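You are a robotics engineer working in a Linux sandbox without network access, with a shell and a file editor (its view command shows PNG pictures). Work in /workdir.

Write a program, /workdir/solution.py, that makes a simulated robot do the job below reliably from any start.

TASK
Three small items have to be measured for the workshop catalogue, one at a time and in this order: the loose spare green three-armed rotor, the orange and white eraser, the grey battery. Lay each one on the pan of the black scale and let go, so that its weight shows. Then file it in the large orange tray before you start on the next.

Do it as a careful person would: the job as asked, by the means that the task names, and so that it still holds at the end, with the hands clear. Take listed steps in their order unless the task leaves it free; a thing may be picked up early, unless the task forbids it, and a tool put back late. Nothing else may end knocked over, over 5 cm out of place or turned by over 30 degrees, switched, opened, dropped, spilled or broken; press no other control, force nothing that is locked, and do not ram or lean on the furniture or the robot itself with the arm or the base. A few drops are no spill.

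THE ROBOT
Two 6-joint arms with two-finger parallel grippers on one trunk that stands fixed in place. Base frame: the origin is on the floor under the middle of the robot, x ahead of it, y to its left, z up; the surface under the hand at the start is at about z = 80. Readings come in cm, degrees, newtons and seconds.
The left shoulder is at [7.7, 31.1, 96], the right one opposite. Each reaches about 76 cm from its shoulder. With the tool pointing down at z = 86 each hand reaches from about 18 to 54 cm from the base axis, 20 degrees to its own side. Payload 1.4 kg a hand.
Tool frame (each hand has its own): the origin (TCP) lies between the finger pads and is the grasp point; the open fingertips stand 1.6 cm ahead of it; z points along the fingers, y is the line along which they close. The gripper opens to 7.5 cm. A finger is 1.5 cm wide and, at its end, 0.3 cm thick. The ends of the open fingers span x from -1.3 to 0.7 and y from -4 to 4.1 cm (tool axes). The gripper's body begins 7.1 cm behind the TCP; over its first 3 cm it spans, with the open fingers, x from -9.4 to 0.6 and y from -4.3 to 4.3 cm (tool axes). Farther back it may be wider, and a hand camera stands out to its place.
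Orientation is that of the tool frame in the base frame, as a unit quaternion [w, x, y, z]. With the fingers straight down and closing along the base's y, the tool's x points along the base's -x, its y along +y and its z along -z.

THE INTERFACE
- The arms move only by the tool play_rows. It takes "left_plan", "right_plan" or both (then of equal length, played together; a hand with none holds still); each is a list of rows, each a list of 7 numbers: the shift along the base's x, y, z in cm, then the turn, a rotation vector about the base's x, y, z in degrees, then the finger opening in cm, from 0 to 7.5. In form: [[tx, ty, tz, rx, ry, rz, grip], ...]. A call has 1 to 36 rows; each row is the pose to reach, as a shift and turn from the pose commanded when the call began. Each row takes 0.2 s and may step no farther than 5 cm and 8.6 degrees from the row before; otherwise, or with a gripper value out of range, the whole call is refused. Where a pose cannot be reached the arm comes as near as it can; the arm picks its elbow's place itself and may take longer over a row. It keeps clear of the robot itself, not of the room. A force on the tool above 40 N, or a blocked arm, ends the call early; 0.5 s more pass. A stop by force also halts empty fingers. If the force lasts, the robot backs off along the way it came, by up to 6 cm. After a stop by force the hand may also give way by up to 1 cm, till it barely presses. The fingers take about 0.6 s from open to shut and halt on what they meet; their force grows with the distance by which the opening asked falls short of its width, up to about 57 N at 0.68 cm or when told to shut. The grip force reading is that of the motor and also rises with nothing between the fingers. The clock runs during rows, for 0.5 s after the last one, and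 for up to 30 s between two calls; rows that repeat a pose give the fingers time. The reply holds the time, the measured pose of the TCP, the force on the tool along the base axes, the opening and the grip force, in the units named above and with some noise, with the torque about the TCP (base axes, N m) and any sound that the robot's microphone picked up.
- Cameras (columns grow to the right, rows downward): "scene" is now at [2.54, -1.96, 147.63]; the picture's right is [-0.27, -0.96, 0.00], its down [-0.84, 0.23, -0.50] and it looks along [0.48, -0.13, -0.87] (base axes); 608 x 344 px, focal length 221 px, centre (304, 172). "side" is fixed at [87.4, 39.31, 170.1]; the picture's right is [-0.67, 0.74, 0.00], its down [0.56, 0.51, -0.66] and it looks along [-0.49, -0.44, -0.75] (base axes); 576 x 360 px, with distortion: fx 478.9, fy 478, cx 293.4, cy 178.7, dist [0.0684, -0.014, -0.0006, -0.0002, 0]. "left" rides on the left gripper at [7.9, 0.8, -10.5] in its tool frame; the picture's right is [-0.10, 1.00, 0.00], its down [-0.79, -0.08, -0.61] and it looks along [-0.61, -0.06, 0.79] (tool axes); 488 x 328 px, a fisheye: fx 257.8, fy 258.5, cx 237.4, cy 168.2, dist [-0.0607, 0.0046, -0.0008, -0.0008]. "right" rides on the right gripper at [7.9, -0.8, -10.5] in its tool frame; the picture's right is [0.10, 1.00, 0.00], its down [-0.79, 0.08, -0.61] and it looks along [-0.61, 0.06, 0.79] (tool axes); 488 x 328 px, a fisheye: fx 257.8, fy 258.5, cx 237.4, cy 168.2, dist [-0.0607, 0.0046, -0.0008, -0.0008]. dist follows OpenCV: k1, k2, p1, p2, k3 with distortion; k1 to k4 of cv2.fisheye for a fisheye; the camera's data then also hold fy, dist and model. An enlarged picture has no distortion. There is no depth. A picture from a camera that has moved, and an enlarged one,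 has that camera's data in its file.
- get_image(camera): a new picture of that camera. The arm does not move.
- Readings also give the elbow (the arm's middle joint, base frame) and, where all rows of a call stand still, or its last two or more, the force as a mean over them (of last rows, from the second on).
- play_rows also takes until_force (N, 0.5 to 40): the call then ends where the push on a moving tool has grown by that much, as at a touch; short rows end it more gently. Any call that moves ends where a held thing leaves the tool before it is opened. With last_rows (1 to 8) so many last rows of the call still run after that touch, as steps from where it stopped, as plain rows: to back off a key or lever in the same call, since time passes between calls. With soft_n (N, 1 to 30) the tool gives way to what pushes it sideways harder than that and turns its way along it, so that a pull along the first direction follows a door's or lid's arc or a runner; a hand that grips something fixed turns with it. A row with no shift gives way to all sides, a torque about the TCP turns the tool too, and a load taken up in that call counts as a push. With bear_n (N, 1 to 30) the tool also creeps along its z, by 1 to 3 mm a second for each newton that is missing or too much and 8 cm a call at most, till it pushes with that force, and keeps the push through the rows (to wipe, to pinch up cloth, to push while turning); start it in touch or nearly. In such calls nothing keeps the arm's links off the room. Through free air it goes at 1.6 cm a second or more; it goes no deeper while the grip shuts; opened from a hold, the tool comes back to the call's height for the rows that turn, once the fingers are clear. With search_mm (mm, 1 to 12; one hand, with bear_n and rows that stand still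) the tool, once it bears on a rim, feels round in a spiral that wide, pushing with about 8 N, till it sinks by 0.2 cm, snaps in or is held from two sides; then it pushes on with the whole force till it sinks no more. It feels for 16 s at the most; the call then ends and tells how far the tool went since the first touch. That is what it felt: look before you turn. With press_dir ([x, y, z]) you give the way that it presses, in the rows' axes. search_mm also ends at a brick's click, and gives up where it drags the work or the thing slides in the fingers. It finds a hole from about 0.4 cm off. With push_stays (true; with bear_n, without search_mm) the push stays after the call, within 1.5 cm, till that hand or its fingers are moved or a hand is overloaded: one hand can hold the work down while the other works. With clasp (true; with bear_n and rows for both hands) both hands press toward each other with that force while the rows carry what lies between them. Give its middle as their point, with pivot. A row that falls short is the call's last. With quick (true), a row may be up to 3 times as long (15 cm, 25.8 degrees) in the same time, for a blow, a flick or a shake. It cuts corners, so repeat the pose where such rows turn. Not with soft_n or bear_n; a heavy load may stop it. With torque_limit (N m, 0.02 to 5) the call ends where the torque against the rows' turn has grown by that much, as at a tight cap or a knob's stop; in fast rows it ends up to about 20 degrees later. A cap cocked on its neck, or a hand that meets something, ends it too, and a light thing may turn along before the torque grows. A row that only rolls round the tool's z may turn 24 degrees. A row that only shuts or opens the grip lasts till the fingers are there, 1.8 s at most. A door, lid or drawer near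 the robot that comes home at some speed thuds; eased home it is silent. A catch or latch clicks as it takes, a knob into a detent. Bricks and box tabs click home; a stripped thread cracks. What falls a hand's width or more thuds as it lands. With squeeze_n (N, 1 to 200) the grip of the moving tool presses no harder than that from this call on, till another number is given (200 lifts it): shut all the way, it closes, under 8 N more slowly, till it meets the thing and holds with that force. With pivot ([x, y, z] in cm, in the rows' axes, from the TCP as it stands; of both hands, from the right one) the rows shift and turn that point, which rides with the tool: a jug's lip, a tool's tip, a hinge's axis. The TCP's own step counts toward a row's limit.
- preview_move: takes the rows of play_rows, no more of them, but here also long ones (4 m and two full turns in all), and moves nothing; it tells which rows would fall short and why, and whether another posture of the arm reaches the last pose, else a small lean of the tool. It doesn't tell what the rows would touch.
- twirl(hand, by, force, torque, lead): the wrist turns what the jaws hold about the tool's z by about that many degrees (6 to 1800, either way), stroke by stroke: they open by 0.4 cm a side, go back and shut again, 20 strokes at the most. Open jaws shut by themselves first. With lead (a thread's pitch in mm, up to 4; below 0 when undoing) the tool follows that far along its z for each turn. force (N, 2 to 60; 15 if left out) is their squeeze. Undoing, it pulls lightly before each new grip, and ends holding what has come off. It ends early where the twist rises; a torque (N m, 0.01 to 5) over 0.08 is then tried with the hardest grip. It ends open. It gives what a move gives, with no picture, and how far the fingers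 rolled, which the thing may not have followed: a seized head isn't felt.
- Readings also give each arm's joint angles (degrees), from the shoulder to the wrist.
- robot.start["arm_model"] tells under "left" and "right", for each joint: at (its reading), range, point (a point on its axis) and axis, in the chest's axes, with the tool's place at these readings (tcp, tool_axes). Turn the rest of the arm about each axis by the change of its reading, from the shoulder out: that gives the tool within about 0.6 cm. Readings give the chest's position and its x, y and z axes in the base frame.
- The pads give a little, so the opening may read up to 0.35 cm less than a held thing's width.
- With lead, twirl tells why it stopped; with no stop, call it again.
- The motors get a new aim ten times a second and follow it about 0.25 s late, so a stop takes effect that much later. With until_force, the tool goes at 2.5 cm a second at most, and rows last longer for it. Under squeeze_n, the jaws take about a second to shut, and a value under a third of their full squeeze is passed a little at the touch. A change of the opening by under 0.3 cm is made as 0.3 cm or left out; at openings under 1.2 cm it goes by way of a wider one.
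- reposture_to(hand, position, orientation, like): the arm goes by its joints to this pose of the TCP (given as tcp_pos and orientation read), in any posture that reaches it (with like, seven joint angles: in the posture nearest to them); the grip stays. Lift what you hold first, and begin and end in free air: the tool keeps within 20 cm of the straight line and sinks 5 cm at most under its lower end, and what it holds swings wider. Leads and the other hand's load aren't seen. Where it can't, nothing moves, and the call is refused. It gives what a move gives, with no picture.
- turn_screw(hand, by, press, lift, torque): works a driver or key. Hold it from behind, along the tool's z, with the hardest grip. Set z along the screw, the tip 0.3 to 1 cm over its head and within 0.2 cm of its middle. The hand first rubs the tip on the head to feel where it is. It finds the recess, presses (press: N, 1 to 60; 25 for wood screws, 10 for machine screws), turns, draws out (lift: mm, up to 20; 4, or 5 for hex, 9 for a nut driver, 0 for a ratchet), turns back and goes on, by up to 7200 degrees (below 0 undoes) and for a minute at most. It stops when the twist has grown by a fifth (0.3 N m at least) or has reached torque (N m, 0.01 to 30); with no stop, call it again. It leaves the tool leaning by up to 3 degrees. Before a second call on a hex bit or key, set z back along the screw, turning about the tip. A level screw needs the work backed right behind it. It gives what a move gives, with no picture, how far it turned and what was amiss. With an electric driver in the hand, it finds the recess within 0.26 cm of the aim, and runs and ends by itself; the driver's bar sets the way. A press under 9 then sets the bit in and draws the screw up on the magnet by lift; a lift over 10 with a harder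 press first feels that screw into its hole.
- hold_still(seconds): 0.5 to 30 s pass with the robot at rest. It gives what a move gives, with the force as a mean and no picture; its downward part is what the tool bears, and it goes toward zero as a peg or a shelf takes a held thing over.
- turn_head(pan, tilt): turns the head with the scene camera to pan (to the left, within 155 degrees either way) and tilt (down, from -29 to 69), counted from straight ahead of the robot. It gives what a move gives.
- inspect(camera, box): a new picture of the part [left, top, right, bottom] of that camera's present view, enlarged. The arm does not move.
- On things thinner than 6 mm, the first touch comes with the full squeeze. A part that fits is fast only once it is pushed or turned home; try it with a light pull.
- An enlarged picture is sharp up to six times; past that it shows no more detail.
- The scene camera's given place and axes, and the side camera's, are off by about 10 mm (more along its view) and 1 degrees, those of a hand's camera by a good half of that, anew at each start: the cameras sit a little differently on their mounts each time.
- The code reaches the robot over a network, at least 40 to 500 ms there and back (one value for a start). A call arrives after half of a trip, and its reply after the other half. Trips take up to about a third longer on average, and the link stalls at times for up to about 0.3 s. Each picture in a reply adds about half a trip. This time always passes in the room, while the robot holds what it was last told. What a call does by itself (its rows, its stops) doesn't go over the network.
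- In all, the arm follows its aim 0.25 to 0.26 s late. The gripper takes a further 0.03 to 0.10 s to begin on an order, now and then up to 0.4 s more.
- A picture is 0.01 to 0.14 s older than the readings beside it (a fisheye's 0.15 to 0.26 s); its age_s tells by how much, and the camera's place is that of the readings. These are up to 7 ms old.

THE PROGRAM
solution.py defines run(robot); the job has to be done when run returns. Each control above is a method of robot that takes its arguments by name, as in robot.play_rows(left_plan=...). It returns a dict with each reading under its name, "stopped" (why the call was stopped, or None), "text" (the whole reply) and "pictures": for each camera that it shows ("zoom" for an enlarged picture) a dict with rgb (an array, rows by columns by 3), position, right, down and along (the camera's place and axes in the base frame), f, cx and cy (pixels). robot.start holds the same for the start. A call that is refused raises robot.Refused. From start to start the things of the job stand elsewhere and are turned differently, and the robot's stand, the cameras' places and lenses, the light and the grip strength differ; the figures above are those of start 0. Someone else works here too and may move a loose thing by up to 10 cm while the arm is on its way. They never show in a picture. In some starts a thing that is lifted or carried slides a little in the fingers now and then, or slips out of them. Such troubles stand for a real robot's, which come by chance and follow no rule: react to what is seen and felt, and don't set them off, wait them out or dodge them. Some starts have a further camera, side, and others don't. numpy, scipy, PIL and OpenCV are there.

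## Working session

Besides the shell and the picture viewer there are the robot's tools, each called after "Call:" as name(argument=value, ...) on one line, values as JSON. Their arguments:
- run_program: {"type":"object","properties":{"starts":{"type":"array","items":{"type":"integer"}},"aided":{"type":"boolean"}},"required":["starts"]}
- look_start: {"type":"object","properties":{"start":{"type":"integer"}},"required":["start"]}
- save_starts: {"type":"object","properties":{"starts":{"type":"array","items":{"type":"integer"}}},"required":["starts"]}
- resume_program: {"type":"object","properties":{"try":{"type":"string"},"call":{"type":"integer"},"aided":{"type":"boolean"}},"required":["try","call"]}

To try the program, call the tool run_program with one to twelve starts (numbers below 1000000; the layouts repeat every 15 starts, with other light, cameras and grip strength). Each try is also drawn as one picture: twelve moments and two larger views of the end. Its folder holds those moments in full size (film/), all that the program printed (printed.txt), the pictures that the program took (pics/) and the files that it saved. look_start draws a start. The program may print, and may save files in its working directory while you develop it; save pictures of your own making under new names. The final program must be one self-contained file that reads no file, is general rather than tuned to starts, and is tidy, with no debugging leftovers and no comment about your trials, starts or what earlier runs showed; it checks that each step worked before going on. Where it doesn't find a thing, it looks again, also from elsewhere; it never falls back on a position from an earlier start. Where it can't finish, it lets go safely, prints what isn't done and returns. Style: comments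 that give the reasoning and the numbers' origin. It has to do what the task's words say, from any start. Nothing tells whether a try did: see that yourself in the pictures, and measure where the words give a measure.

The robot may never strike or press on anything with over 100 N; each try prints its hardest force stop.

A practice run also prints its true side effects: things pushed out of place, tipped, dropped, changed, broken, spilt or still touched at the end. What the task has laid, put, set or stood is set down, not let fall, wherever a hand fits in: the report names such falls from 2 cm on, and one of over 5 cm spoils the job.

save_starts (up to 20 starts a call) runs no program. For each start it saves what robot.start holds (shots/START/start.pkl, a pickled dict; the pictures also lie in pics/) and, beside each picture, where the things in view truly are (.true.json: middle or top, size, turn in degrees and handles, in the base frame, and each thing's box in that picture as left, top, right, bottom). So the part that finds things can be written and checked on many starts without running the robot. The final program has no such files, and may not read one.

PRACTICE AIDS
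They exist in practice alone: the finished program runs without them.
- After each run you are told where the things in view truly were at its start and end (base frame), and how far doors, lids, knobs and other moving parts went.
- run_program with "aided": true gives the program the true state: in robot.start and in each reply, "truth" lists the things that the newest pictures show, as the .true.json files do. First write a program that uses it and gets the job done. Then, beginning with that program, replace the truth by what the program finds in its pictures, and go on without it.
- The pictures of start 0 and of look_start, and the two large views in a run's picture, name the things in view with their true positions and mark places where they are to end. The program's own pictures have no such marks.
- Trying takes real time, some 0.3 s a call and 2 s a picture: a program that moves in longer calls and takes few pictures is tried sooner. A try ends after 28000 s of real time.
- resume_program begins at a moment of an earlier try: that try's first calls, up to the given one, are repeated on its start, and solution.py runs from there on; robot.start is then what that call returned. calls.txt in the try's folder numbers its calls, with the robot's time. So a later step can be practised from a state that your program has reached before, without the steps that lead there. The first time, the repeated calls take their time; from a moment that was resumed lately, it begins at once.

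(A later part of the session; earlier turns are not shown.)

Call:
run_program(starts=[0,4,7,10,12,13], aided=true)

```text
start 0: the program ran to its end; ended at 360 s after 249 calls; force stops 0; side effects: none; picture: runs/008_start0/film.png
truly, at the start (base frame, cm): spare printed rotor without magnets middle [53.2, 11.9, 80.5], turned -97.0 degrees; bench scale pan top [47.3, -6.1, 81.8], turned -90.0 degrees; orange block tray top [49.5, -35.0, 80.2], turned -133.0 degrees; eraser middle [34.3, 11.1, 80.6], turned 98.0 degrees; grey battery middle [34.7, 18.5, 80.5], turned 41.0 degrees; bench scale tare button middle [36.9, -11.6, 81.9], slid to -0.0 (shut 0.0, open 0.2); bench scale middle [45.5, -6.1, 80.9], turned -90.0 degrees; orange block tray middle [49.5, -35.0, 80.8], turned -133.0 degrees; pencil middle [57.8, 49.5, 80.4], turned -85.0 degrees; yellow release key middle [68.6, -6.1, 83.8], slid to -0.0 (shut 0.0, open 0.5); blue ball middle [64.3, 4.4, 81.1], turned -90.0 degrees; green ball middle [63.8, 6.9, 81.1], turned -90.0 degrees; start tile middle [70.0, -7.0, 82.5], turned -90.0 degrees; medium rail middle [70.0, -16.0, 81.8], turned -90.0 degrees; wooden ball dish middle [65.5, 5.9, 81.1], turned -90.0 degrees; riser block middle [70.0, -7.0, 80.6], turned -150.0 degrees
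truly, at the end (base frame, cm): spare printed rotor without magnets middle [46.5, -37.6, 80.7], turned 107.0 degrees; bench scale pan top [47.3, -6.1, 81.8], turned -90.0 degrees; orange block tray top [49.5, -35.0, 80.2], turned -133.0 degrees; eraser middle [51.3, -29.4, 80.8], turned -12.0 degrees; grey battery middle [51.9, -32.7, 80.7], turned 33.0 degrees; orange block tray middle [49.5, -35.0, 80.8], turned -133.0 degrees; pencil middle [57.8, 49.5, 80.4], turned -85.0 degrees; bench scale tare button middle [36.9, -11.6, 81.9], slid to -0.0 (shut 0.0, open 0.2); catch tile middle [70.0, -49.0, 88.6], turned -90.0 degrees
truly, parts that move: bench scale tare button slides from 0 (shut) to 2 (open) mm: -0 at the start, -0 to -0 on the way, -0 at the end; yellow release key slides from 0 (shut) to 5 (open) mm: -0 at the start, -0 to -0 on the way, -0 at the end; green lever turns from 0 (shut) to 360 (open) degrees: -0 at the start, -0 to -0 on the way, -0 at the end
All three items are weighed and filed.

start 4: the program ran to its end; ended at 367 s after 262 calls; force stops 0; side effects: none; picture: runs/008_start4/film.png
truly, at the start (base frame, cm): spare printed rotor without magnets middle [44.4, 24.1, 80.5], turned 6.0 degrees; bench scale pan top [42.3, 4.0, 81.8], turned -90.0 degrees; orange block tray top [46.5, -27.4, 80.2], turned 32.0 degrees; eraser middle [33.5, 28.0, 80.6], turned -102.0 degrees; grey battery middle [30.9, 36.3, 80.5], turned 34.0 degrees; bench scale tare button middle [31.9, -1.5, 81.9], slid to -0.0 (shut 0.0, open 0.2); bench scale middle [40.5, 4.0, 80.9], turned -90.0 degrees; orange battery middle [57.7, 31.3, 80.7], turned -86.0 degrees; orange block tray middle [46.5, -27.4, 80.8], turned 32.0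 degrees; green ball middle [58.8, 17.0, 81.1], turned -90.0 degrees; yellow battery tray middle [59.5, 29.0, 80.5], turned -84.0 degrees; blue ball middle [59.3, 14.5, 81.1], turned -90.0 degrees; wooden ball dish middle [60.5, 16.0, 81.1], turned -90.0 degrees; orange battery middle [60.8, 31.3, 80.7], turned -98.0 degrees; silver ball middle [61.4, 17.4, 81.1], turned -90.0 degrees; red ball middle [61.9, 14.7, 81.1], turned -90.0 degrees
truly, at the end (base frame, cm): spare printed rotor without magnets middle [41.6, -27.9, 80.7], turned -120.0 degrees; bench scale pan top [42.3, 4.0, 81.8], turned -90.0 degrees; orange block tray top [46.5, -27.4, 80.2], turned 32.0 degrees; eraser middle [49.6, -26.2, 80.8], turned -179.0 degrees; grey battery middle [48.7, -21.9, 80.7], turned -14.0 degrees; pencil middle [52.8, 49.5, 80.4], turned -85.0 degrees; orange block tray middle [46.5, -27.4, 80.8], turned 32.0 degrees; catch tile middle [65.0, -49.0, 88.6], turned -90.0 degrees; riser block middle [65.0, -49.0, 87.6], turned -30.0 degrees; riser block middle [65.0, -49.0, 86.6], turned -90.0 degrees; riser block middle [65.0, -49.0, 85.6], turned -90.0 degrees; orange battery middle [57.7, 31.3, 80.7], turned -86.0 degrees; riser block middle [65.0, -49.0, 84.6], turned -90.0 degrees; riser block middle [65.0, -49.0, 83.6], turned -30.0 degrees; red release key middle [63.1, -62.1, 83.3], slid to -0.0 (shut 0.0, open 0.5); riser block middle [65.0, -49.0, 82.6], turned -30.0 degrees
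truly, parts that move: bench scale tare button slides from 0 (shut) to 2 (open) mm: -0 at the start, -0 to -0 on the way, -0 at the end; yellow release key slides from 0 (shut) to 5 (open) mm: -0 at the start, -0 to -0 on the way, -0 at the end; red release key slides from 0 (shut) to 5 (open) mm: -0 at the start, -0 to -0 on the way, -0 at the end; test key slides from 0 (shut) to 3 (open) mm: -0 at the start, -0 to -0 on the way, -0 at the end; green lever turns from 0 (shut) to 360 (open) degrees: -0 at the start, -0 to -0 on the way, -0 at the end
All three items are weighed and filed.

start 7: the program ran to its end; ended at 365 s after 275 calls; force stops 0; side effects: none; picture: runs/008_start7/film.png
truly, at the start (base frame, cm): spare printed rotor without magnets middle [53.2, 18.5, 80.5], turned -49.0 degrees; bench scale pan top [47.3, 1.8, 81.8], turned -90.0 degrees; orange block tray top [54.9, -23.8, 80.2], turned 2.0 degrees; eraser middle [42.3, 15.5, 80.6], turned -53.0 degrees; grey battery middle [34.9, 17.9, 80.5], turned 0.0 degrees; bench scale tare button middle [36.9, -3.7, 81.9], slid to -0.0 (shut 0.0, open 0.2); bench scale middle [45.5, 1.8, 80.9], turned -90.0 degrees; orange battery middle [62.7, 29.1, 80.7], turned -86.0 degrees; green ball middle [63.8, 14.8, 81.1], turned -90.0 degrees; blue ball middle [64.3, 12.3, 81.1], turned -90.0 degrees; yellow battery tray middle [64.5, 26.8, 80.5], turned -84.0 degrees; wooden ball dish middle [65.5, 13.8, 81.1], turned -90.0 degrees; silver ball middle [66.4, 15.2, 81.1], turned -90.0 degrees; orange battery middle [65.8, 29.1, 80.7], turned -98.0 degrees; red ball middle [66.9, 12.5, 81.1], turned -90.0 degrees; orange block tray middle [54.9, -23.8, 80.8], turned 2.0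 degrees
truly, at the end (base frame, cm): spare printed rotor without magnets middle [51.5, -21.8, 80.7], turned -119.0 degrees; bench scale pan top [47.3, 1.8, 81.8], turned -90.0 degrees; orange block tray top [54.9, -23.8, 80.2], turned 2.0 degrees; eraser middle [58.2, -25.4, 80.8], turned 1.0 degrees; grey battery middle [48.1, -26.4, 80.7], turned 46.0 degrees; pencil middle [57.8, 54.5, 80.4], turned -85.0 degrees; orange block tray middle [54.9, -23.8, 80.8], turned 2.0 degrees; catch tile middle [70.0, -44.0, 88.6], turned -90.0 degrees
truly, parts that move: bench scale tare button slides from 0 (shut) to 2 (open) mm: -0 at the start, -0 to -0 on the way, -0 at the end; red release key slides from 0 (shut) to 5 (open) mm: -0 at the start, -0 to -0 on the way, -0 at the end; test key slides from 0 (shut) to 3 (open) mm: -0 at the start, -0 to -0 on the way, -0 at the end; yellow release key slides from 0 (shut) to 5 (open) mm: -0 at the start, -0 to -0 on the way, -0 at the end; green lever turns from 0 (shut) to 360 (open) degrees: -0 at the start, -0 to -0 on the way, -0 at the end
Looking again: the rotor is gone from under the hand.
All three items are weighed and filed.

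start 10: the program ran to its end; ended at 393 s after 292 calls; force stops 0; side effects: none; picture: runs/008_start10/film.png
truly, at the start (base frame, cm): spare printed rotor without magnets middle [49.7, 27.2, 80.5], turned -68.0 degrees; bench scale pan top [42.3, 4.7, 81.8], turned -90.0 degrees; orange block tray top [48.5, -30.2, 80.2], turned -102.0 degrees; eraser middle [34.3, 20.0, 80.6], turned -102.0 degrees; grey battery middle [35.2, 36.5, 80.5], turned -96.0 degrees; bench scale tare button middle [31.9, -0.8, 81.9], slid to -0.0 (shut 0.0, open 0.2); bench scale middle [40.5, 4.7, 80.9], turned -90.0 degrees; orange block tray middle [48.5, -30.2, 80.8], turned -102.0 degrees; pencil middle [52.8, 49.5, 80.4], turned -85.0 degrees; start tile middle [65.0, -7.0, 82.5], turned -90.0 degrees; riser block middle [65.0, -7.0, 80.6], turned -150.0 degrees; medium rail middle [65.0, -16.0, 81.8], turned -90.0 degrees; green lever middle [65.0, -25.0, 85.8], turned to -0.0 degrees (shut 0.0, open 360.0); orange battery middle [57.7, 32.0, 80.7], turned -86.0 degrees; ball lift middle [65.0, -25.1, 85.6], turned -90.0 degrees; wooden ball dish middle [60.5, 16.7, 81.1], turned -90.0 degrees
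truly, at the end (base frame, cm): spare printed rotor without magnets middle [47.5, -32.2, 80.7], turned -118.0 degrees; bench scale pan top [42.3, 4.7, 81.8], turned -90.0 degrees; orange block tray top [48.5, -30.2, 80.2], turned -102.0 degrees; eraser middle [48.2, -23.5, 80.8], turned 19.0 degrees; grey battery middle [49.7, -26.3, 80.7], turned -178.0 degrees; pencil middle [52.8, 49.5, 80.4], turned -85.0 degrees; orange block tray middle [48.5, -30.2, 80.8], turned -102.0 degrees; catch tile middle [65.0, -49.0, 88.6], turned -90.0 degrees; riser block middle [65.0, -49.0, 87.6], turned -30.0 degrees; riser block middle [65.0, -49.0, 86.6], turned -90.0 degrees; orange battery middle [57.7, 32.0, 80.7], turned -86.0 degrees; riser block middle [65.0, -49.0, 85.6], turned -90.0 degrees; riser block middle [65.0, -49.0, 84.6], turned -90.0 degrees; riser block middle [65.0, -49.0, 83.6], turned -30.0 degrees; red release key middle [63.1, -62.1, 83.3], slid to -0.0 (shut 0.0, open 0.5); riser block middle [65.0, -49.0, 82.6], turned -30.0 degrees
truly, parts that move: bench scale tare button slides from 0 (shut) to 2 (open) mm: -0 at the start, -0 to -0 on the way, -0 at the end; green lever turns from 0 (shut) to 360 (open) degrees: -0 at the start, -0 to -0 on the way, -0 at the end; red release key slides from 0 (shut) to 5 (open) mm: -0 at the start, -0 to -0 on the way, -0 at the end; yellow release key slides from 0 (shut) to 5 (open) mm: -0 at the start, -0 to -0 on the way, -0 at the end; test key slides from 0 (shut) to 3 (open) mm: -0 at the start, -0 to -0 on the way, -0 at the end; teal release key slides from 0 (shut) to 5 (open) mm: -0 at the start, -0 to -0 on the way, -0 at the end
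Looking again: the rotor is not where it was expected.
Looking again: the eraser is not where it was expected.
All three items are weighed and filed.

start 12: the program ran to its end; ended at 382 s after 267 calls; force stops 0; side effects: none; picture: runs/008_start12/film.png
truly, at the start (base frame, cm): spare printed rotor without magnets middle [45.1, 25.6, 80.5], turned -5.0 degrees; bench scale pan top [45.1, 0.0, 81.8], turned -90.0 degrees; orange block tray top [32.3, -19.3, 80.2], turned 7.0 degrees; eraser middle [36.0, 23.9, 80.6], turned 33.0 degrees; grey battery middle [39.2, 38.3, 80.5], turned 100.0 degrees; bench scale tare button middle [34.7, -5.5, 81.9], slid to -0.0 (shut 0.0, open 0.2); bench scale middle [43.3, 0.0, 80.9], turned -90.0 degrees; orange block tray middle [32.3, -19.3, 80.8], turned 7.0 degrees; yellow release key middle [58.6, -6.1, 83.8], slid to -0.0 (shut 0.0, open 0.5); start tile middle [60.0, -7.0, 82.5], turned -90.0 degrees; riser block middle [60.0, -7.0, 80.6], turned -150.0 degrees; pencil middle [47.8, 49.5, 80.4], turned -85.0 degrees; medium rail middle [60.0, -16.0, 81.8], turned -90.0 degrees; orange battery middle [60.5, 27.3, 80.7], turned -86.0 degrees; blue ball middle [62.1, 10.5, 81.1], turned -90.0 degrees; green ball middle [61.6, 13.0, 81.1], turned -90.0 degrees
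truly, at the end (base frame, cm): spare printed rotor without magnets middle [36.2, -18.6, 80.7], turned -103.0 degrees; bench scale pan top [45.1, 0.0, 81.8], turned -90.0 degrees; orange block tray top [32.1, -18.9, 80.2], turned 9.0 degrees; eraser middle [27.5, -19.0, 80.8], turned 32.0 degrees; grey battery middle [33.1, -16.0, 80.7], turned 32.0 degrees; pencil middle [47.8, 49.5, 80.4], turned -85.0 degrees; catch tile middle [60.0, -49.0, 88.6], turned -90.0 degrees; riser block middle [60.0, -49.0, 87.6], turned -30.0 degrees; riser block middle [60.0, -49.0, 86.6], turned -90.0 degrees; riser block middle [60.0, -49.0, 85.6], turned -90.0 degrees; riser block middle [60.0, -49.0, 84.6], turned -90.0 degrees; red release key middle [58.1, -62.1, 83.3], slid to -0.0 (shut 0.0, open 0.5); riser block middle [60.0, -49.0, 83.6], turned -30.0 degrees; orange block tray middle [32.1, -18.9, 80.8], turned 9.0 degrees; riser block middle [60.0, -49.0, 82.6], turned -30.0 degrees; riser block middle [60.0, -49.0, 81.6], turned 90.0 degrees
truly, parts that move: bench scale tare button slides from 0 (shut) to 2 (open) mm: -0 at the start, -0 to -0 on the way, -0 at the end; yellow release key slides from 0 (shut) to 5 (open) mm: -0 at the start, -0 to -0 on the way, -0 at the end; red release key slides from 0 (shut) to 5 (open) mm: -0 at the start, -0 to -0 on the way, -0 at the end; test key slides from 0 (shut) to 3 (open) mm: -0 at the start, -0 to -0 on the way, -0 at the end; teal release key slides from 0 (shut) to 5 (open) mm: -0 at the start, -0 to -0 on the way, -0 at the end; green lever turns from 0 (shut) to 360 (open) degrees: -0 at the start, -0 to -0 on the way, -0 at the end
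All three items are weighed and filed.

start 13: the program ran to its end; ended at 376 s after 264 calls; force stops 0; side effects: none; picture: runs/008_start13/film.png
truly, at the start (base frame, cm): spare printed rotor without magnets middle [47.2, 20.2, 80.5], turned 97.0 degrees; bench scale pan top [39.5, 0.0, 81.8], turned -90.0 degrees; orange block tray top [44.5, -27.9, 80.2], turned 92.0 degrees; eraser middle [34.6, 14.8, 80.6], turned -123.0 degrees; grey battery middle [33.2, 25.7, 80.5], turned -54.0 degrees; bench scale tare button middle [29.1, -5.5, 81.9], slid to -0.0 (shut 0.0, open 0.2); bench scale middle [37.7, 0.0, 80.9], turned -90.0 degrees; orange battery middle [54.9, 27.3, 80.7], turned -86.0 degrees; green ball middle [56.0, 13.0, 81.1], turned -90.0 degrees; yellow battery tray middle [56.7, 25.0, 80.5], turned -84.0 degrees; blue ball middle [56.5, 10.5, 81.1], turned -90.0 degrees; orange battery middle [58.0, 27.3, 80.7], turned -98.0 degrees; wooden ball dish middle [57.7, 12.0, 81.1], turned -90.0 degrees; silver ball middle [58.6, 13.4, 81.1], turned -90.0 degrees; red ball middle [59.1, 10.7, 81.1], turned -90.0 degrees; orange block tray middle [44.5, -27.9, 80.8], turned 92.0 degrees
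truly, at the end (base frame, cm): spare printed rotor without magnets middle [44.7, -24.1, 80.7], turned 0.0 degrees; bench scale pan top [39.5, 0.0, 81.8], turned -90.0 degrees; orange block tray top [44.5, -27.9, 80.2], turned 92.0 degrees; eraser middle [45.1, -33.1, 80.8], turned -179.0 degrees; grey battery middle [41.7, -28.1, 80.7], turned 0.0 degrees; pencil middle [52.8, 49.5, 80.4], turned -85.0 degrees; orange block tray middle [44.5, -27.9, 80.8], turned 92.0 degrees; catch tile middle [65.0, -49.0, 88.6], turned -90.0 degrees; riser block middle [65.0, -49.0, 87.6], turned -30.0 degrees; riser block middle [65.0, -49.0, 86.6], turned -90.0 degrees; riser block middle [65.0, -49.0, 85.6], turned -90.0 degrees; red release key middle [63.1, -62.1, 83.3], slid to -0.0 (shut 0.0, open 0.5); riser block middle [65.0, -49.0, 84.6], turned -90.0 degrees; orange battery middle [54.9, 27.3, 80.7], turned -86.0 degrees; riser block middle [65.0, -49.0, 83.6], turned -30.0 degrees; riser block middle [65.0, -49.0, 82.6], turned -30.0 degrees
truly, parts that move: bench scale tare button slides from 0 (shut) to 2 (open) mm: -0 at the start, -0 to -0 on the way, -0 at the end; yellow release key slides from 0 (shut) to 5 (open) mm: -0 at the start, -0 to -0 on the way, -0 at the end; red release key slides from 0 (shut) to 5 (open) mm: -0 at the start, -0 to -0 on the way, -0 at the end; test key slides from 0 (shut) to 3 (open) mm: -0 at the start, -0 to -0 on the way, -0 at the end; green lever turns from 0 (shut) to 360 (open) degrees: -0 at the start, -0 to -0 on the way, -0 at the end
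All three items are weighed and filed.
```

```bash
cd /workdir && wc -l main.py dev_tail.py && cat build.sh && sed -n 1,420p main.py
```

```text
  889 main.py
   54 dev_tail.py
  943 total
cat main.py dev_tail.py > solution.py && python3 -c "import solution"
"""Weigh the rotor, the eraser and the battery in turn, and file each in the tray.

The work is a loop of look, decide, carry.  With both hands parked, the head camera
finds the scale, the tray and the items by their outlines; what it shows decides the
next move, so a thing that was pushed or has slipped is simply fetched from where it
now lies.  The hand's own camera guides the last centimetres of each grasp, and
heights are found by touch.

Lengths are in cm and angles in degrees.  A pose is (x, y, yaw) in the base frame.
"""
from collections import Counter, namedtuple
from dataclasses import dataclass

import cv2
import numpy as np
from scipy.spatial.transform import Rotation

BENCH = 80.0    # height of the bench top, as given


class Setback(Exception):
    """A step did not work.  The hands withdraw and the bench is looked over anew."""


# ---------------------------------------------------------------- plane geometry

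def unit(angle):
    return np.stack([np.cos(np.radians(angle)), np.sin(np.radians(angle))], -1)


def wrap(angle, period=360):
    return (angle + period / 2) % period - period / 2


def placed(points, poses):
    """Where points (m, 2) of a body are when it has these poses (..., 3)."""
    points, poses = np.asarray(points), np.asarray(poses)[..., None, :]
    ahead = unit(poses[..., 2])
    return poses[..., :2] + points[:, :1] * ahead + points[:, 1:] * ahead[..., ::-1] * [-1, 1]


def compose(poses, part):
    """The poses of a part that has the pose `part` on a body with these poses."""
    poses = np.asarray(poses)
    return np.concatenate([placed([part[:2]], poses)[..., 0, :], poses[..., 2:] + part[2]], -1)


def local(points, pose):
    """Points (..., 2) in the frame of a body with this pose."""
    return (points - pose[:2]) @ unit(pose[2] + np.array([0, 90])).T


def relative(pose, frame):
    return np.r_[local(pose[:2], frame), wrap(pose[2] - frame[2])]


class Box(namedtuple('Box', 'length width x y yaw', defaults=(0, 0, 0))):
    """A rectangle on a body."""

    def corners(self):
        """Counterclockwise and closed, beginning with the side at -y."""
        signs = np.array([[-1, -1], [1, -1], [1, 1], [-1, 1], [-1, -1]])
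        return placed(signs * self[:2] / 2, self[2:])

    def gap(self, pose, points):
        """How far points lie outside it (inside is negative), the body being at pose."""
        over = np.abs(local(points, compose(pose, self[2:]))) - np.array(self[:2]) / 2
        return np.linalg.norm(np.maximum(over, 0), axis=-1) + np.minimum(over.max(-1), 0)


# ---------------------------------------------------------------- seeing

GREEN, ORANGE, PALE, LIGHT, DARK = range(5)


class View:
    """An enlarged (hence distortion-free) picture, turned into colour cues."""

    def __init__(self, picture, mount=(0, 0)):
        self.axes = np.array([picture['right'], picture['down'], picture['along']])
        self.position = picture['position'] + np.asarray(mount) @ self.axes[:2]
        self.focal = picture['f']
        self.centre = np.array([picture['cx'], picture['cy']])
        # The cues are ratios or logarithms, so a step across an edge does not depend on
        # the light.  Each is scaled so that a plain edge of its kind is a step of 1.
        # The 10 grey levels that are added keep the grain in black areas from counting.
        rgb = cv2.GaussianBlur(picture['rgb'].astype(np.float32), (0, 0), 0.7) + 10
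        red, green, blue = rgb.transpose(2, 0, 1)
        # Brightest to darkest channel, as a logarithm: under 0.25 for white and grey
        # things, about 0.8 for the wood.
        neutral = np.clip((0.6 - np.log(rgb.max(2) / rgb.min(2))) / 0.35, 0, 1)
        # A measure of hue, which a sheen leaves alone: 0.5 for orange, 0.38 for the wood.
        hue = np.clip((red - green) / (np.abs(red - blue) + 30), 0, 1)
        cues = [np.log(green / np.maximum(red, blue)) / 0.4,
                (1 - neutral) * (hue - 0.38) / 0.07,        # grey counts as the wood does
                neutral * np.log(blue / 55) / 0.5,          # colours count as the pan does
                np.log(blue) / 0.3,
                -np.log(red) / 0.4]
        self.cues = np.pad(cues, ((0, 0), (1, 1), (1, 1)), constant_values=np.nan)

    def pixels(self, xy, z):
        rays = ((xy - self.position[:2]) @ self.axes[:, :2].T
                + (np.asarray(z) - self.position[2])[..., None] * self.axes[:, 2])
        return self.centre + self.focal * rays[..., :2] / np.maximum(rays[..., 2:], 0.1)

    def sample(self, cue, xy, z):
        """A cue's values at points in the room; NaN outside the picture."""
        last = np.array(self.cues.shape[:0:-1]) - 1
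        index = np.clip(self.pixels(xy, z) + 1, 0, last).astype(int)
        return self.cues[cue, index[..., 1], index[..., 0]]


# A line of an outline.  Its cue is higher on its left than on its right.  The side of a
# body that faces the camera ends at the body's foot (low), any other at its top (high).
Line = namedtuple('Line', 'corners cue low high')


@dataclass(eq=False)
class Thing:
    """Something that is found by its outline.  The first line is its clearest mark."""
    name: str
    lines: list
    solids: list        # boxes that it takes up
    period: float       # the turn after which it looks the same
    grid: float         # search step: at most half the width of its narrowest part
    mark: tuple         # middle of the first line's part, and a radius that lies outside it
    least: float        # lowest score that counts as found

    def __post_init__(self):
        rows = []
        for corners, cue, low, high in self.lines:
            for a, b in zip(np.array(corners[:-1]), np.array(corners[1:])):
                length = np.linalg.norm(b - a)
                normal = (b - a)[::-1] * [1, -1] / length
                # Corners are rounded, so the samples keep away from them.
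                rows += [[*(a + share * (b - a)), *normal, cue, low, high]
                         for share in np.linspace(0.15, 0.85, max(5, int(length / 2)))]
        rows = np.array(rows)
        self.points, self.normals = rows[:, :2], rows[:, 2:4]
        self.cue, self.low, self.high = rows[:, 4].astype(int), rows[:, 5], rows[:, 6]
        self.footprint = np.vstack([self.points] + [box.corners() for box in self.solids])

    def gap(self, pose, points):
        return np.min([box.gap(pose, points) for box in self.solids], 0)

    def close(self, poses, other, distance, angle):
        return ((np.linalg.norm(poses[..., :2] - other[:2], axis=-1) < distance)
                & (np.abs(wrap(poses[..., 2] - other[2], self.period)) < angle))

    def score(self, view, poses, floors, reach):
        """From 0 to 1, how much of the outline shows for each of these poses."""
        inward = np.where(self.cue == LIGHT, 0, -1)[:, None]    # LIGHT marks thin stripes
        inner, outer, beyond = (placed(self.points + k * reach * self.normals, poses)
                                for k in (inward, 1, 2))
        facing = ((outer - inner) * (view.position[:2] - inner)).sum(-1) > 0
        z = floors[:, None] + np.where(facing, self.low, self.high)
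        around = np.maximum(view.sample(self.cue, outer, z), view.sample(self.cue, beyond, z))
        steps = np.clip(np.nan_to_num(view.sample(self.cue, inner, z) - around), 0, 1)
        return np.sqrt(steps.mean(1) * steps[:, self.cue == self.cue[0]].mean(1))

    def refine(self, view, pose, floor, slack):
        """Narrow a rough pose down by averaging the best of ever closer trial poses.

        With slack the thing may also slide along the line of sight, which makes up for
        a camera that is higher or lower than it is read."""
        def scores(trials, reach):
            share = trials[:, 3:] / (view.position[2] - floor)
            xy = trials[:, :2] + share * (view.position[:2] - trials[:, :2])
            return self.score(view, np.c_[xy, trials[:, 2]], floor + trials[:, 3], reach)

        random = np.random.default_rng(0)
        best = np.r_[pose, 0]
        for spread in (1, 0.8, 0.6, 0.45, 0.35, 0.25):
            trials = best + spread * random.normal(size=(300, 4)) * [self.grid, self.grid, 7, slack]
            # Edges are blurred over about 0.2 cm, so samples go no nearer to them than that.
            order = np.argsort(-scores(trials, max(self.grid * spread, 0.22)))
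            best = trials[order[:25]].mean(0)
        return scores(best[None], 0.8 * self.grid)[0], best[:3]

    def find(self, view, centre, radius, floor, expected=None, decoy=None, slack=0):
        """The best score and pose near centre.  floor(points) gives the ground's height."""
        def prior(poses):
            # Things move by some 10 cm at most, and mostly not at all.
            bonus = np.zeros(poses.shape[:-1])
            if expected is not None:
                bonus += 0.1 * self.close(poses, expected, 13, 360)
                bonus += 0.08 * self.close(poses, expected, 3, 25)
            if decoy is not None:
                bonus -= self.close(poses, decoy, 1.5, 25)
            return bonus

        # Only places that stand out from their surroundings are worth turning it on.
        steps = np.arange(-radius, radius, self.grid)
        seeds = np.stack(np.meshgrid(steps, steps), -1).reshape(-1, 2) + centre[:2]
        z = floor(seeds) + self.high[0]
        middle = view.sample(self.cue[0], seeds, z)
        ring = seeds[:, None] + self.mark[2] * unit(np.arange(0, 360, 45))
        contrast = middle[:, None] - view.sample(self.cue[0], ring, z[:, None])
        seeds = seeds[(contrast > 0.5).sum(1) >= 3 if self.mark[2] else np.isfinite(middle)]
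        if not len(seeds):
            return 0.0, None
        turned = [compose(np.c_[seeds, np.full(len(seeds), yaw)], [-self.mark[0], -self.mark[1], 0])
                  for yaw in range(0, self.period, 10)]
        scores = np.concatenate([self.score(view, poses, floor(poses[:, :2]), self.grid) + prior(poses)
                                 for poses in turned])
        poses, results = np.concatenate(turned), []
        for _ in range(6):
            rough = poses[scores.argmax()]
            scores[self.close(poses, rough, 2 * self.grid + 1, 360)] = -1
            score, pose = self.refine(view, rough, floor(rough[:2]), slack)
            results.append((score + prior(pose), pose))
        return max(results, key=lambda result: result[0])


@dataclass(eq=False)
class Item(Thing):
    width: float        # between the fingers
    holds: list         # poses of the hand on it, each with what it costs to choose it


@dataclass(eq=False)
class Place(Thing):
    area: Box           # where things are laid
    floor: float        # its height over the bench
    pull: float         # cost per cm that a thing is laid from the area's middle


def along(*offsets):
    """Holds across a straight item, from either end; the middle is best."""
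    return [((x, 0, yaw), 0.6 * abs(x)) for x in offsets for yaw in (0, 180)]


# The sizes are those of the things themselves.  Each `least` lies between the scores of
# the thing and of what is most like it on the bench.
ROTOR_ARMS = [Box(2.95, 0.7, *(2.275 * unit(yaw)), yaw) for yaw in (0, 120, 240)]
ROTOR = Item(
    'rotor', [Line(arm.corners()[:4], GREEN, 0, 0.9) for arm in ROTOR_ARMS], ROTOR_ARMS,
    period=120, grid=0.35, mark=(0, 0, 2), least=0.75, width=0.7,
    # Half way out on an arm, where the open fingers clear the other two.
    holds=[((*(2 * unit(yaw)), yaw + turn), 0) for yaw in (0, 120, 240) for turn in (0, 180)])

RUBBER = Box(2.2, 2.2, 2).corners()     # the eraser's bare white end
SLEEVE = Box(3.7, 2.2, -0.95).corners()
ERASER = Item(
    'eraser', [Line(RUBBER[:4], PALE, 0, 1.2), Line(RUBBER[3:], PALE, 1.2, 1.2),
               Line(SLEEVE[:2], ORANGE, 0, 1.2), Line(SLEEVE[2:4], ORANGE, 0, 1.2),
               Line([(-3, -1.1), (-3, 1.1)], LIGHT, 1.2, 1.2)],     # white rim behind the sleeve
    [Box(6.2, 2.2)], period=360, grid=0.45, mark=(2, 0, 2.2), least=0.8, width=2.2,
    holds=along(0, -1, 1, -2, 2))

BATTERY = Item(
    'battery', [Line(Box(4.3, 1).corners(), PALE, 0.4, 0.8)], [Box(4.4, 1)],
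    period=180, grid=0.4, mark=(0, 0, 1.3), least=0.88, width=1.0, holds=along(0, -1.2, 1.2))

ITEMS = (ROTOR, ERASER, BATTERY)

# The scale's x runs from its display to its maker's name.
READOUT = Box(2.7, 6, -8.5)
BUTTON = Box(2, 2, -8.6, -5.5)
LOGO = (8.8, 0, 90)     # white on black, and as large as the battery
SCALE = Place(
    'scale', [Line(Box(22, 17).corners(), DARK, 0, 1.8), Line(READOUT.corners(), PALE, 1.8, 1.8)],
    [Box(22, 17)], period=360, grid=1.0, mark=(0, 0, 16), least=0.65,
    area=Box(14, 14.6, 1.8), floor=1.8, pull=0.4)
DISPLAY = Thing(
    'display', [Line(Box(*READOUT[:2]).corners(), PALE, 0, 0)], [],
    period=180, grid=0.3, mark=(0, 2.3, 2), least=0.7)

# A sheen can wash the colour out of the tray's floor, so it is sought by its walls alone.
# Things are filed away from its middle, which leaves room for the next.
TRAY = Place(
    'tray', [Line(Box(20, 14).corners(), ORANGE, 0, 1.6)], [Box(20, 14)],
    period=180, grid=1.0, mark=(0, 0, 0), least=0.7,
    area=Box(19.4, 13.4), floor=0.2, pull=-0.25)


def floor_under(points, poses):
    """The height of the bench, pan or tray floor under these points."""
    heights = np.full(np.shape(points)[:-1], BENCH)
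    for place in (TRAY, SCALE):
        if place in poses:
            heights = np.where(place.gap(poses[place], points) < 0, BENCH + place.floor, heights)
    return heights


def flat(height):
    return lambda points: np.full(np.shape(points)[:-1], height)


def shows_weight(view, scale):
    """Whether the display shows a number other than 0, the only one to begin with a 0."""
    height = BENCH + SCALE.floor
    expected = compose(scale, READOUT[2:])
    score, pose = DISPLAY.find(view, expected, 4, flat(height), expected)
    if score < DISPLAY.least:
        return False
    pose[2] = expected[2] + wrap(pose[2] - expected[2], 180)
    # An upright copy of the display without its frame, at 20 pixels a centimetre.
    right, down = np.meshgrid(np.arange(-2.6, 2.6, 0.05), np.arange(-1.1, 1.1, 0.05))
    points = placed(-np.c_[down.ravel(), right.ravel()], pose)
    dark = np.nan_to_num(view.sample(DARK, points, height)).reshape(down.shape)
    ink = (dark > (np.median(dark) + np.percentile(dark, 97)) / 2).astype(np.uint8)
    contours = cv2.findContours(ink, cv2.RETR_LIST, cv2.CHAIN_APPROX_SIMPLE)[0]
    # Digits are 1.4 cm tall, and only a 0 has a hole of over half that height.
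    boxes = sorted(box for box in map(cv2.boundingRect, contours) if box[3] > 16)
    if not boxes:
        return False
    left, _, width, _ = boxes[0]
    return not any(box[0] + box[2] < left + width for box in boxes[1:])


# ---------------------------------------------------------------- the arms

TIP = np.array([-0.1, 0, 1.6])      # between the fingertips, in the tool frame
APEX = np.array([0.3, 0, 1.6])      # their corner that is uppermost in the hand's picture
LEANS = (15, 22, 29, 35)            # fingers tilted forward: more reach, but a lower camera
SQUEEZE = 25                        # N: ample for things of some 20 g, and mild on the eraser


def attitude(yaw, lean):
    """Fingers down and leaning toward yaw, closing level and across that direction."""
    return Rotation.from_euler('yz', [180 - lean, yaw], degrees=True).as_matrix()


class Arm:
    """One arm.  Its joints are soft, so every move starts from where it is read to be."""

    def __init__(self, robot, side):
        self.robot, self.side = robot, side
        self.reading = start = robot.start
        self.outward = 1 if side == 'left' else -1
        self.opening = float(np.clip(self.width(), 0, 7.5))
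        self.parked = False
        self.origin = None              # where the thing in the hand was picked up
        self.mount = np.zeros(2)        # the camera's error, to the right and down in its picture
        self.sag = 0.4                  # by how much the fingertips are lower than they are read
        model = start['arm_model'][side]
        joints = [i for i, (low, high) in enumerate(model['range']) if high > low]
        chest, chest_axes = np.array(start['chest position']), np.array(start['chest axes'])
        self.rest = np.array(model['at'])[joints]
        # Some degrees short of each stop, and 20 short of a straight elbow.
        self.limits = np.array(model['range'])[joints].T + [[5, 5, 20, 4, 5, 8], [-5, -5, -5, -4, -5, -8]]
        self.points = chest + np.array(model['point'])[joints] @ chest_axes
        self.axes = np.array(model['axis'])[joints] @ chest_axes
        self.axes /= np.linalg.norm(self.axes, axis=1)[:, None]
        self.rest_tcp = chest + np.array(model['tcp']) @ chest_axes
        self.rest_tool = (np.array(model['tool_axes']) @ chest_axes).T
        self.shoulder = self.points[0, :2]

    # What it can reach

    def bearing(self, points):
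        away = points[..., :2] - self.shoulder
        return np.degrees(np.arctan2(away[..., 1], away[..., 0]))

    def forward(self, angles):
        """The TCP, the tool's axes, and a point and the axis of each joint."""
        turn, shift, points, axes = np.eye(3), np.zeros(3), [], []
        joints = Rotation.from_rotvec(self.axes * (angles - self.rest)[:, None], degrees=True)
        for joint, point, axis in zip(joints.as_matrix(), self.points, self.axes):
            points.append(turn @ point + shift)
            axes.append(turn @ axis)
            shift = shift + turn @ (point - joint @ point)
            turn = turn @ joint
        return turn @ self.rest_tcp + shift, turn @ self.rest_tool, np.array(points), np.array(axes)

    def elbow(self, aim, height, lean):
        """The elbow's bend with the fingertips there (damped least squares), or None."""
        tool = attitude(aim[2], lean)
        tcp = np.r_[aim[:2], height] - tool @ TIP
        angles = self.rest.copy()
        angles[0] += (self.bearing(aim) - self.bearing(self.points[3])) * self.axes[0, 2]
        angles[5] = 0
        for _ in range(14):
            at, turned, points, axes = self.forward(angles)
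            # An error in attitude counts as on a lever of 20 cm, about the hand's length.
            error = np.r_[tcp - at, 20 * Rotation.from_matrix(tool @ turned.T).as_rotvec()]
            if np.linalg.norm(error) < 0.15:
                return angles[2]
            slope = np.vstack([np.cross(axes, at - points).T, 20 * axes.T])
            step = np.degrees(np.linalg.solve(slope.T @ slope + 0.5 * np.eye(6), slope.T @ error))
            angles = np.clip(angles + step * min(1, 40 / np.abs(step).max()), *self.limits)
        return None

    def strain(self, aims):
        """A quick cost for poses of the hand: far out or with a twisted wrist is worse."""
        twist = np.abs(wrap(aims[..., 2] - self.bearing(aims)))
        distance = np.linalg.norm(aims[..., :2] - self.shoulder, axis=-1)
        cost = twist / 90 + np.maximum(distance - 45, 0) / 10
        return np.where((twist > 108) | (distance > 66), np.inf, cost)

    def stretch(self, aim, heights, lean):
        """The cost of an elbow bent less than 50 degrees, which holds a height badly."""
        bends = [self.elbow(aim, height, lean) for height in heights]
        return np.inf if None in bends else max(50 - min(bends), 0) / 10

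    # What it reads and sees

    def tool(self):
        w, x, y, z = self.reading[self.side + '_orientation']
        return np.array(self.reading[self.side + '_tcp_pos']), Rotation.from_quat([x, y, z, w]).as_matrix()

    def tip(self):
        tcp, tool = self.tool()
        return tcp + tool @ TIP

    def pose(self):
        """The fingertips' place and yaw; the yaw is counted on from the arm's bearing."""
        tip, tool = self.tip(), self.tool()[1]
        yaw = np.degrees(np.arctan2(-tool[0, 1], tool[1, 1]))
        return np.r_[tip[:2], self.bearing(tip) + wrap(yaw - self.bearing(tip))]

    def lean(self):
        fingers = self.tool()[1][:, 2]
        return np.degrees(np.arctan2(fingers[:2] @ unit(self.pose()[2]), -fingers[2]))

    def width(self):
        return self.reading[self.side + '_gripper_width']

    def holding(self):
```

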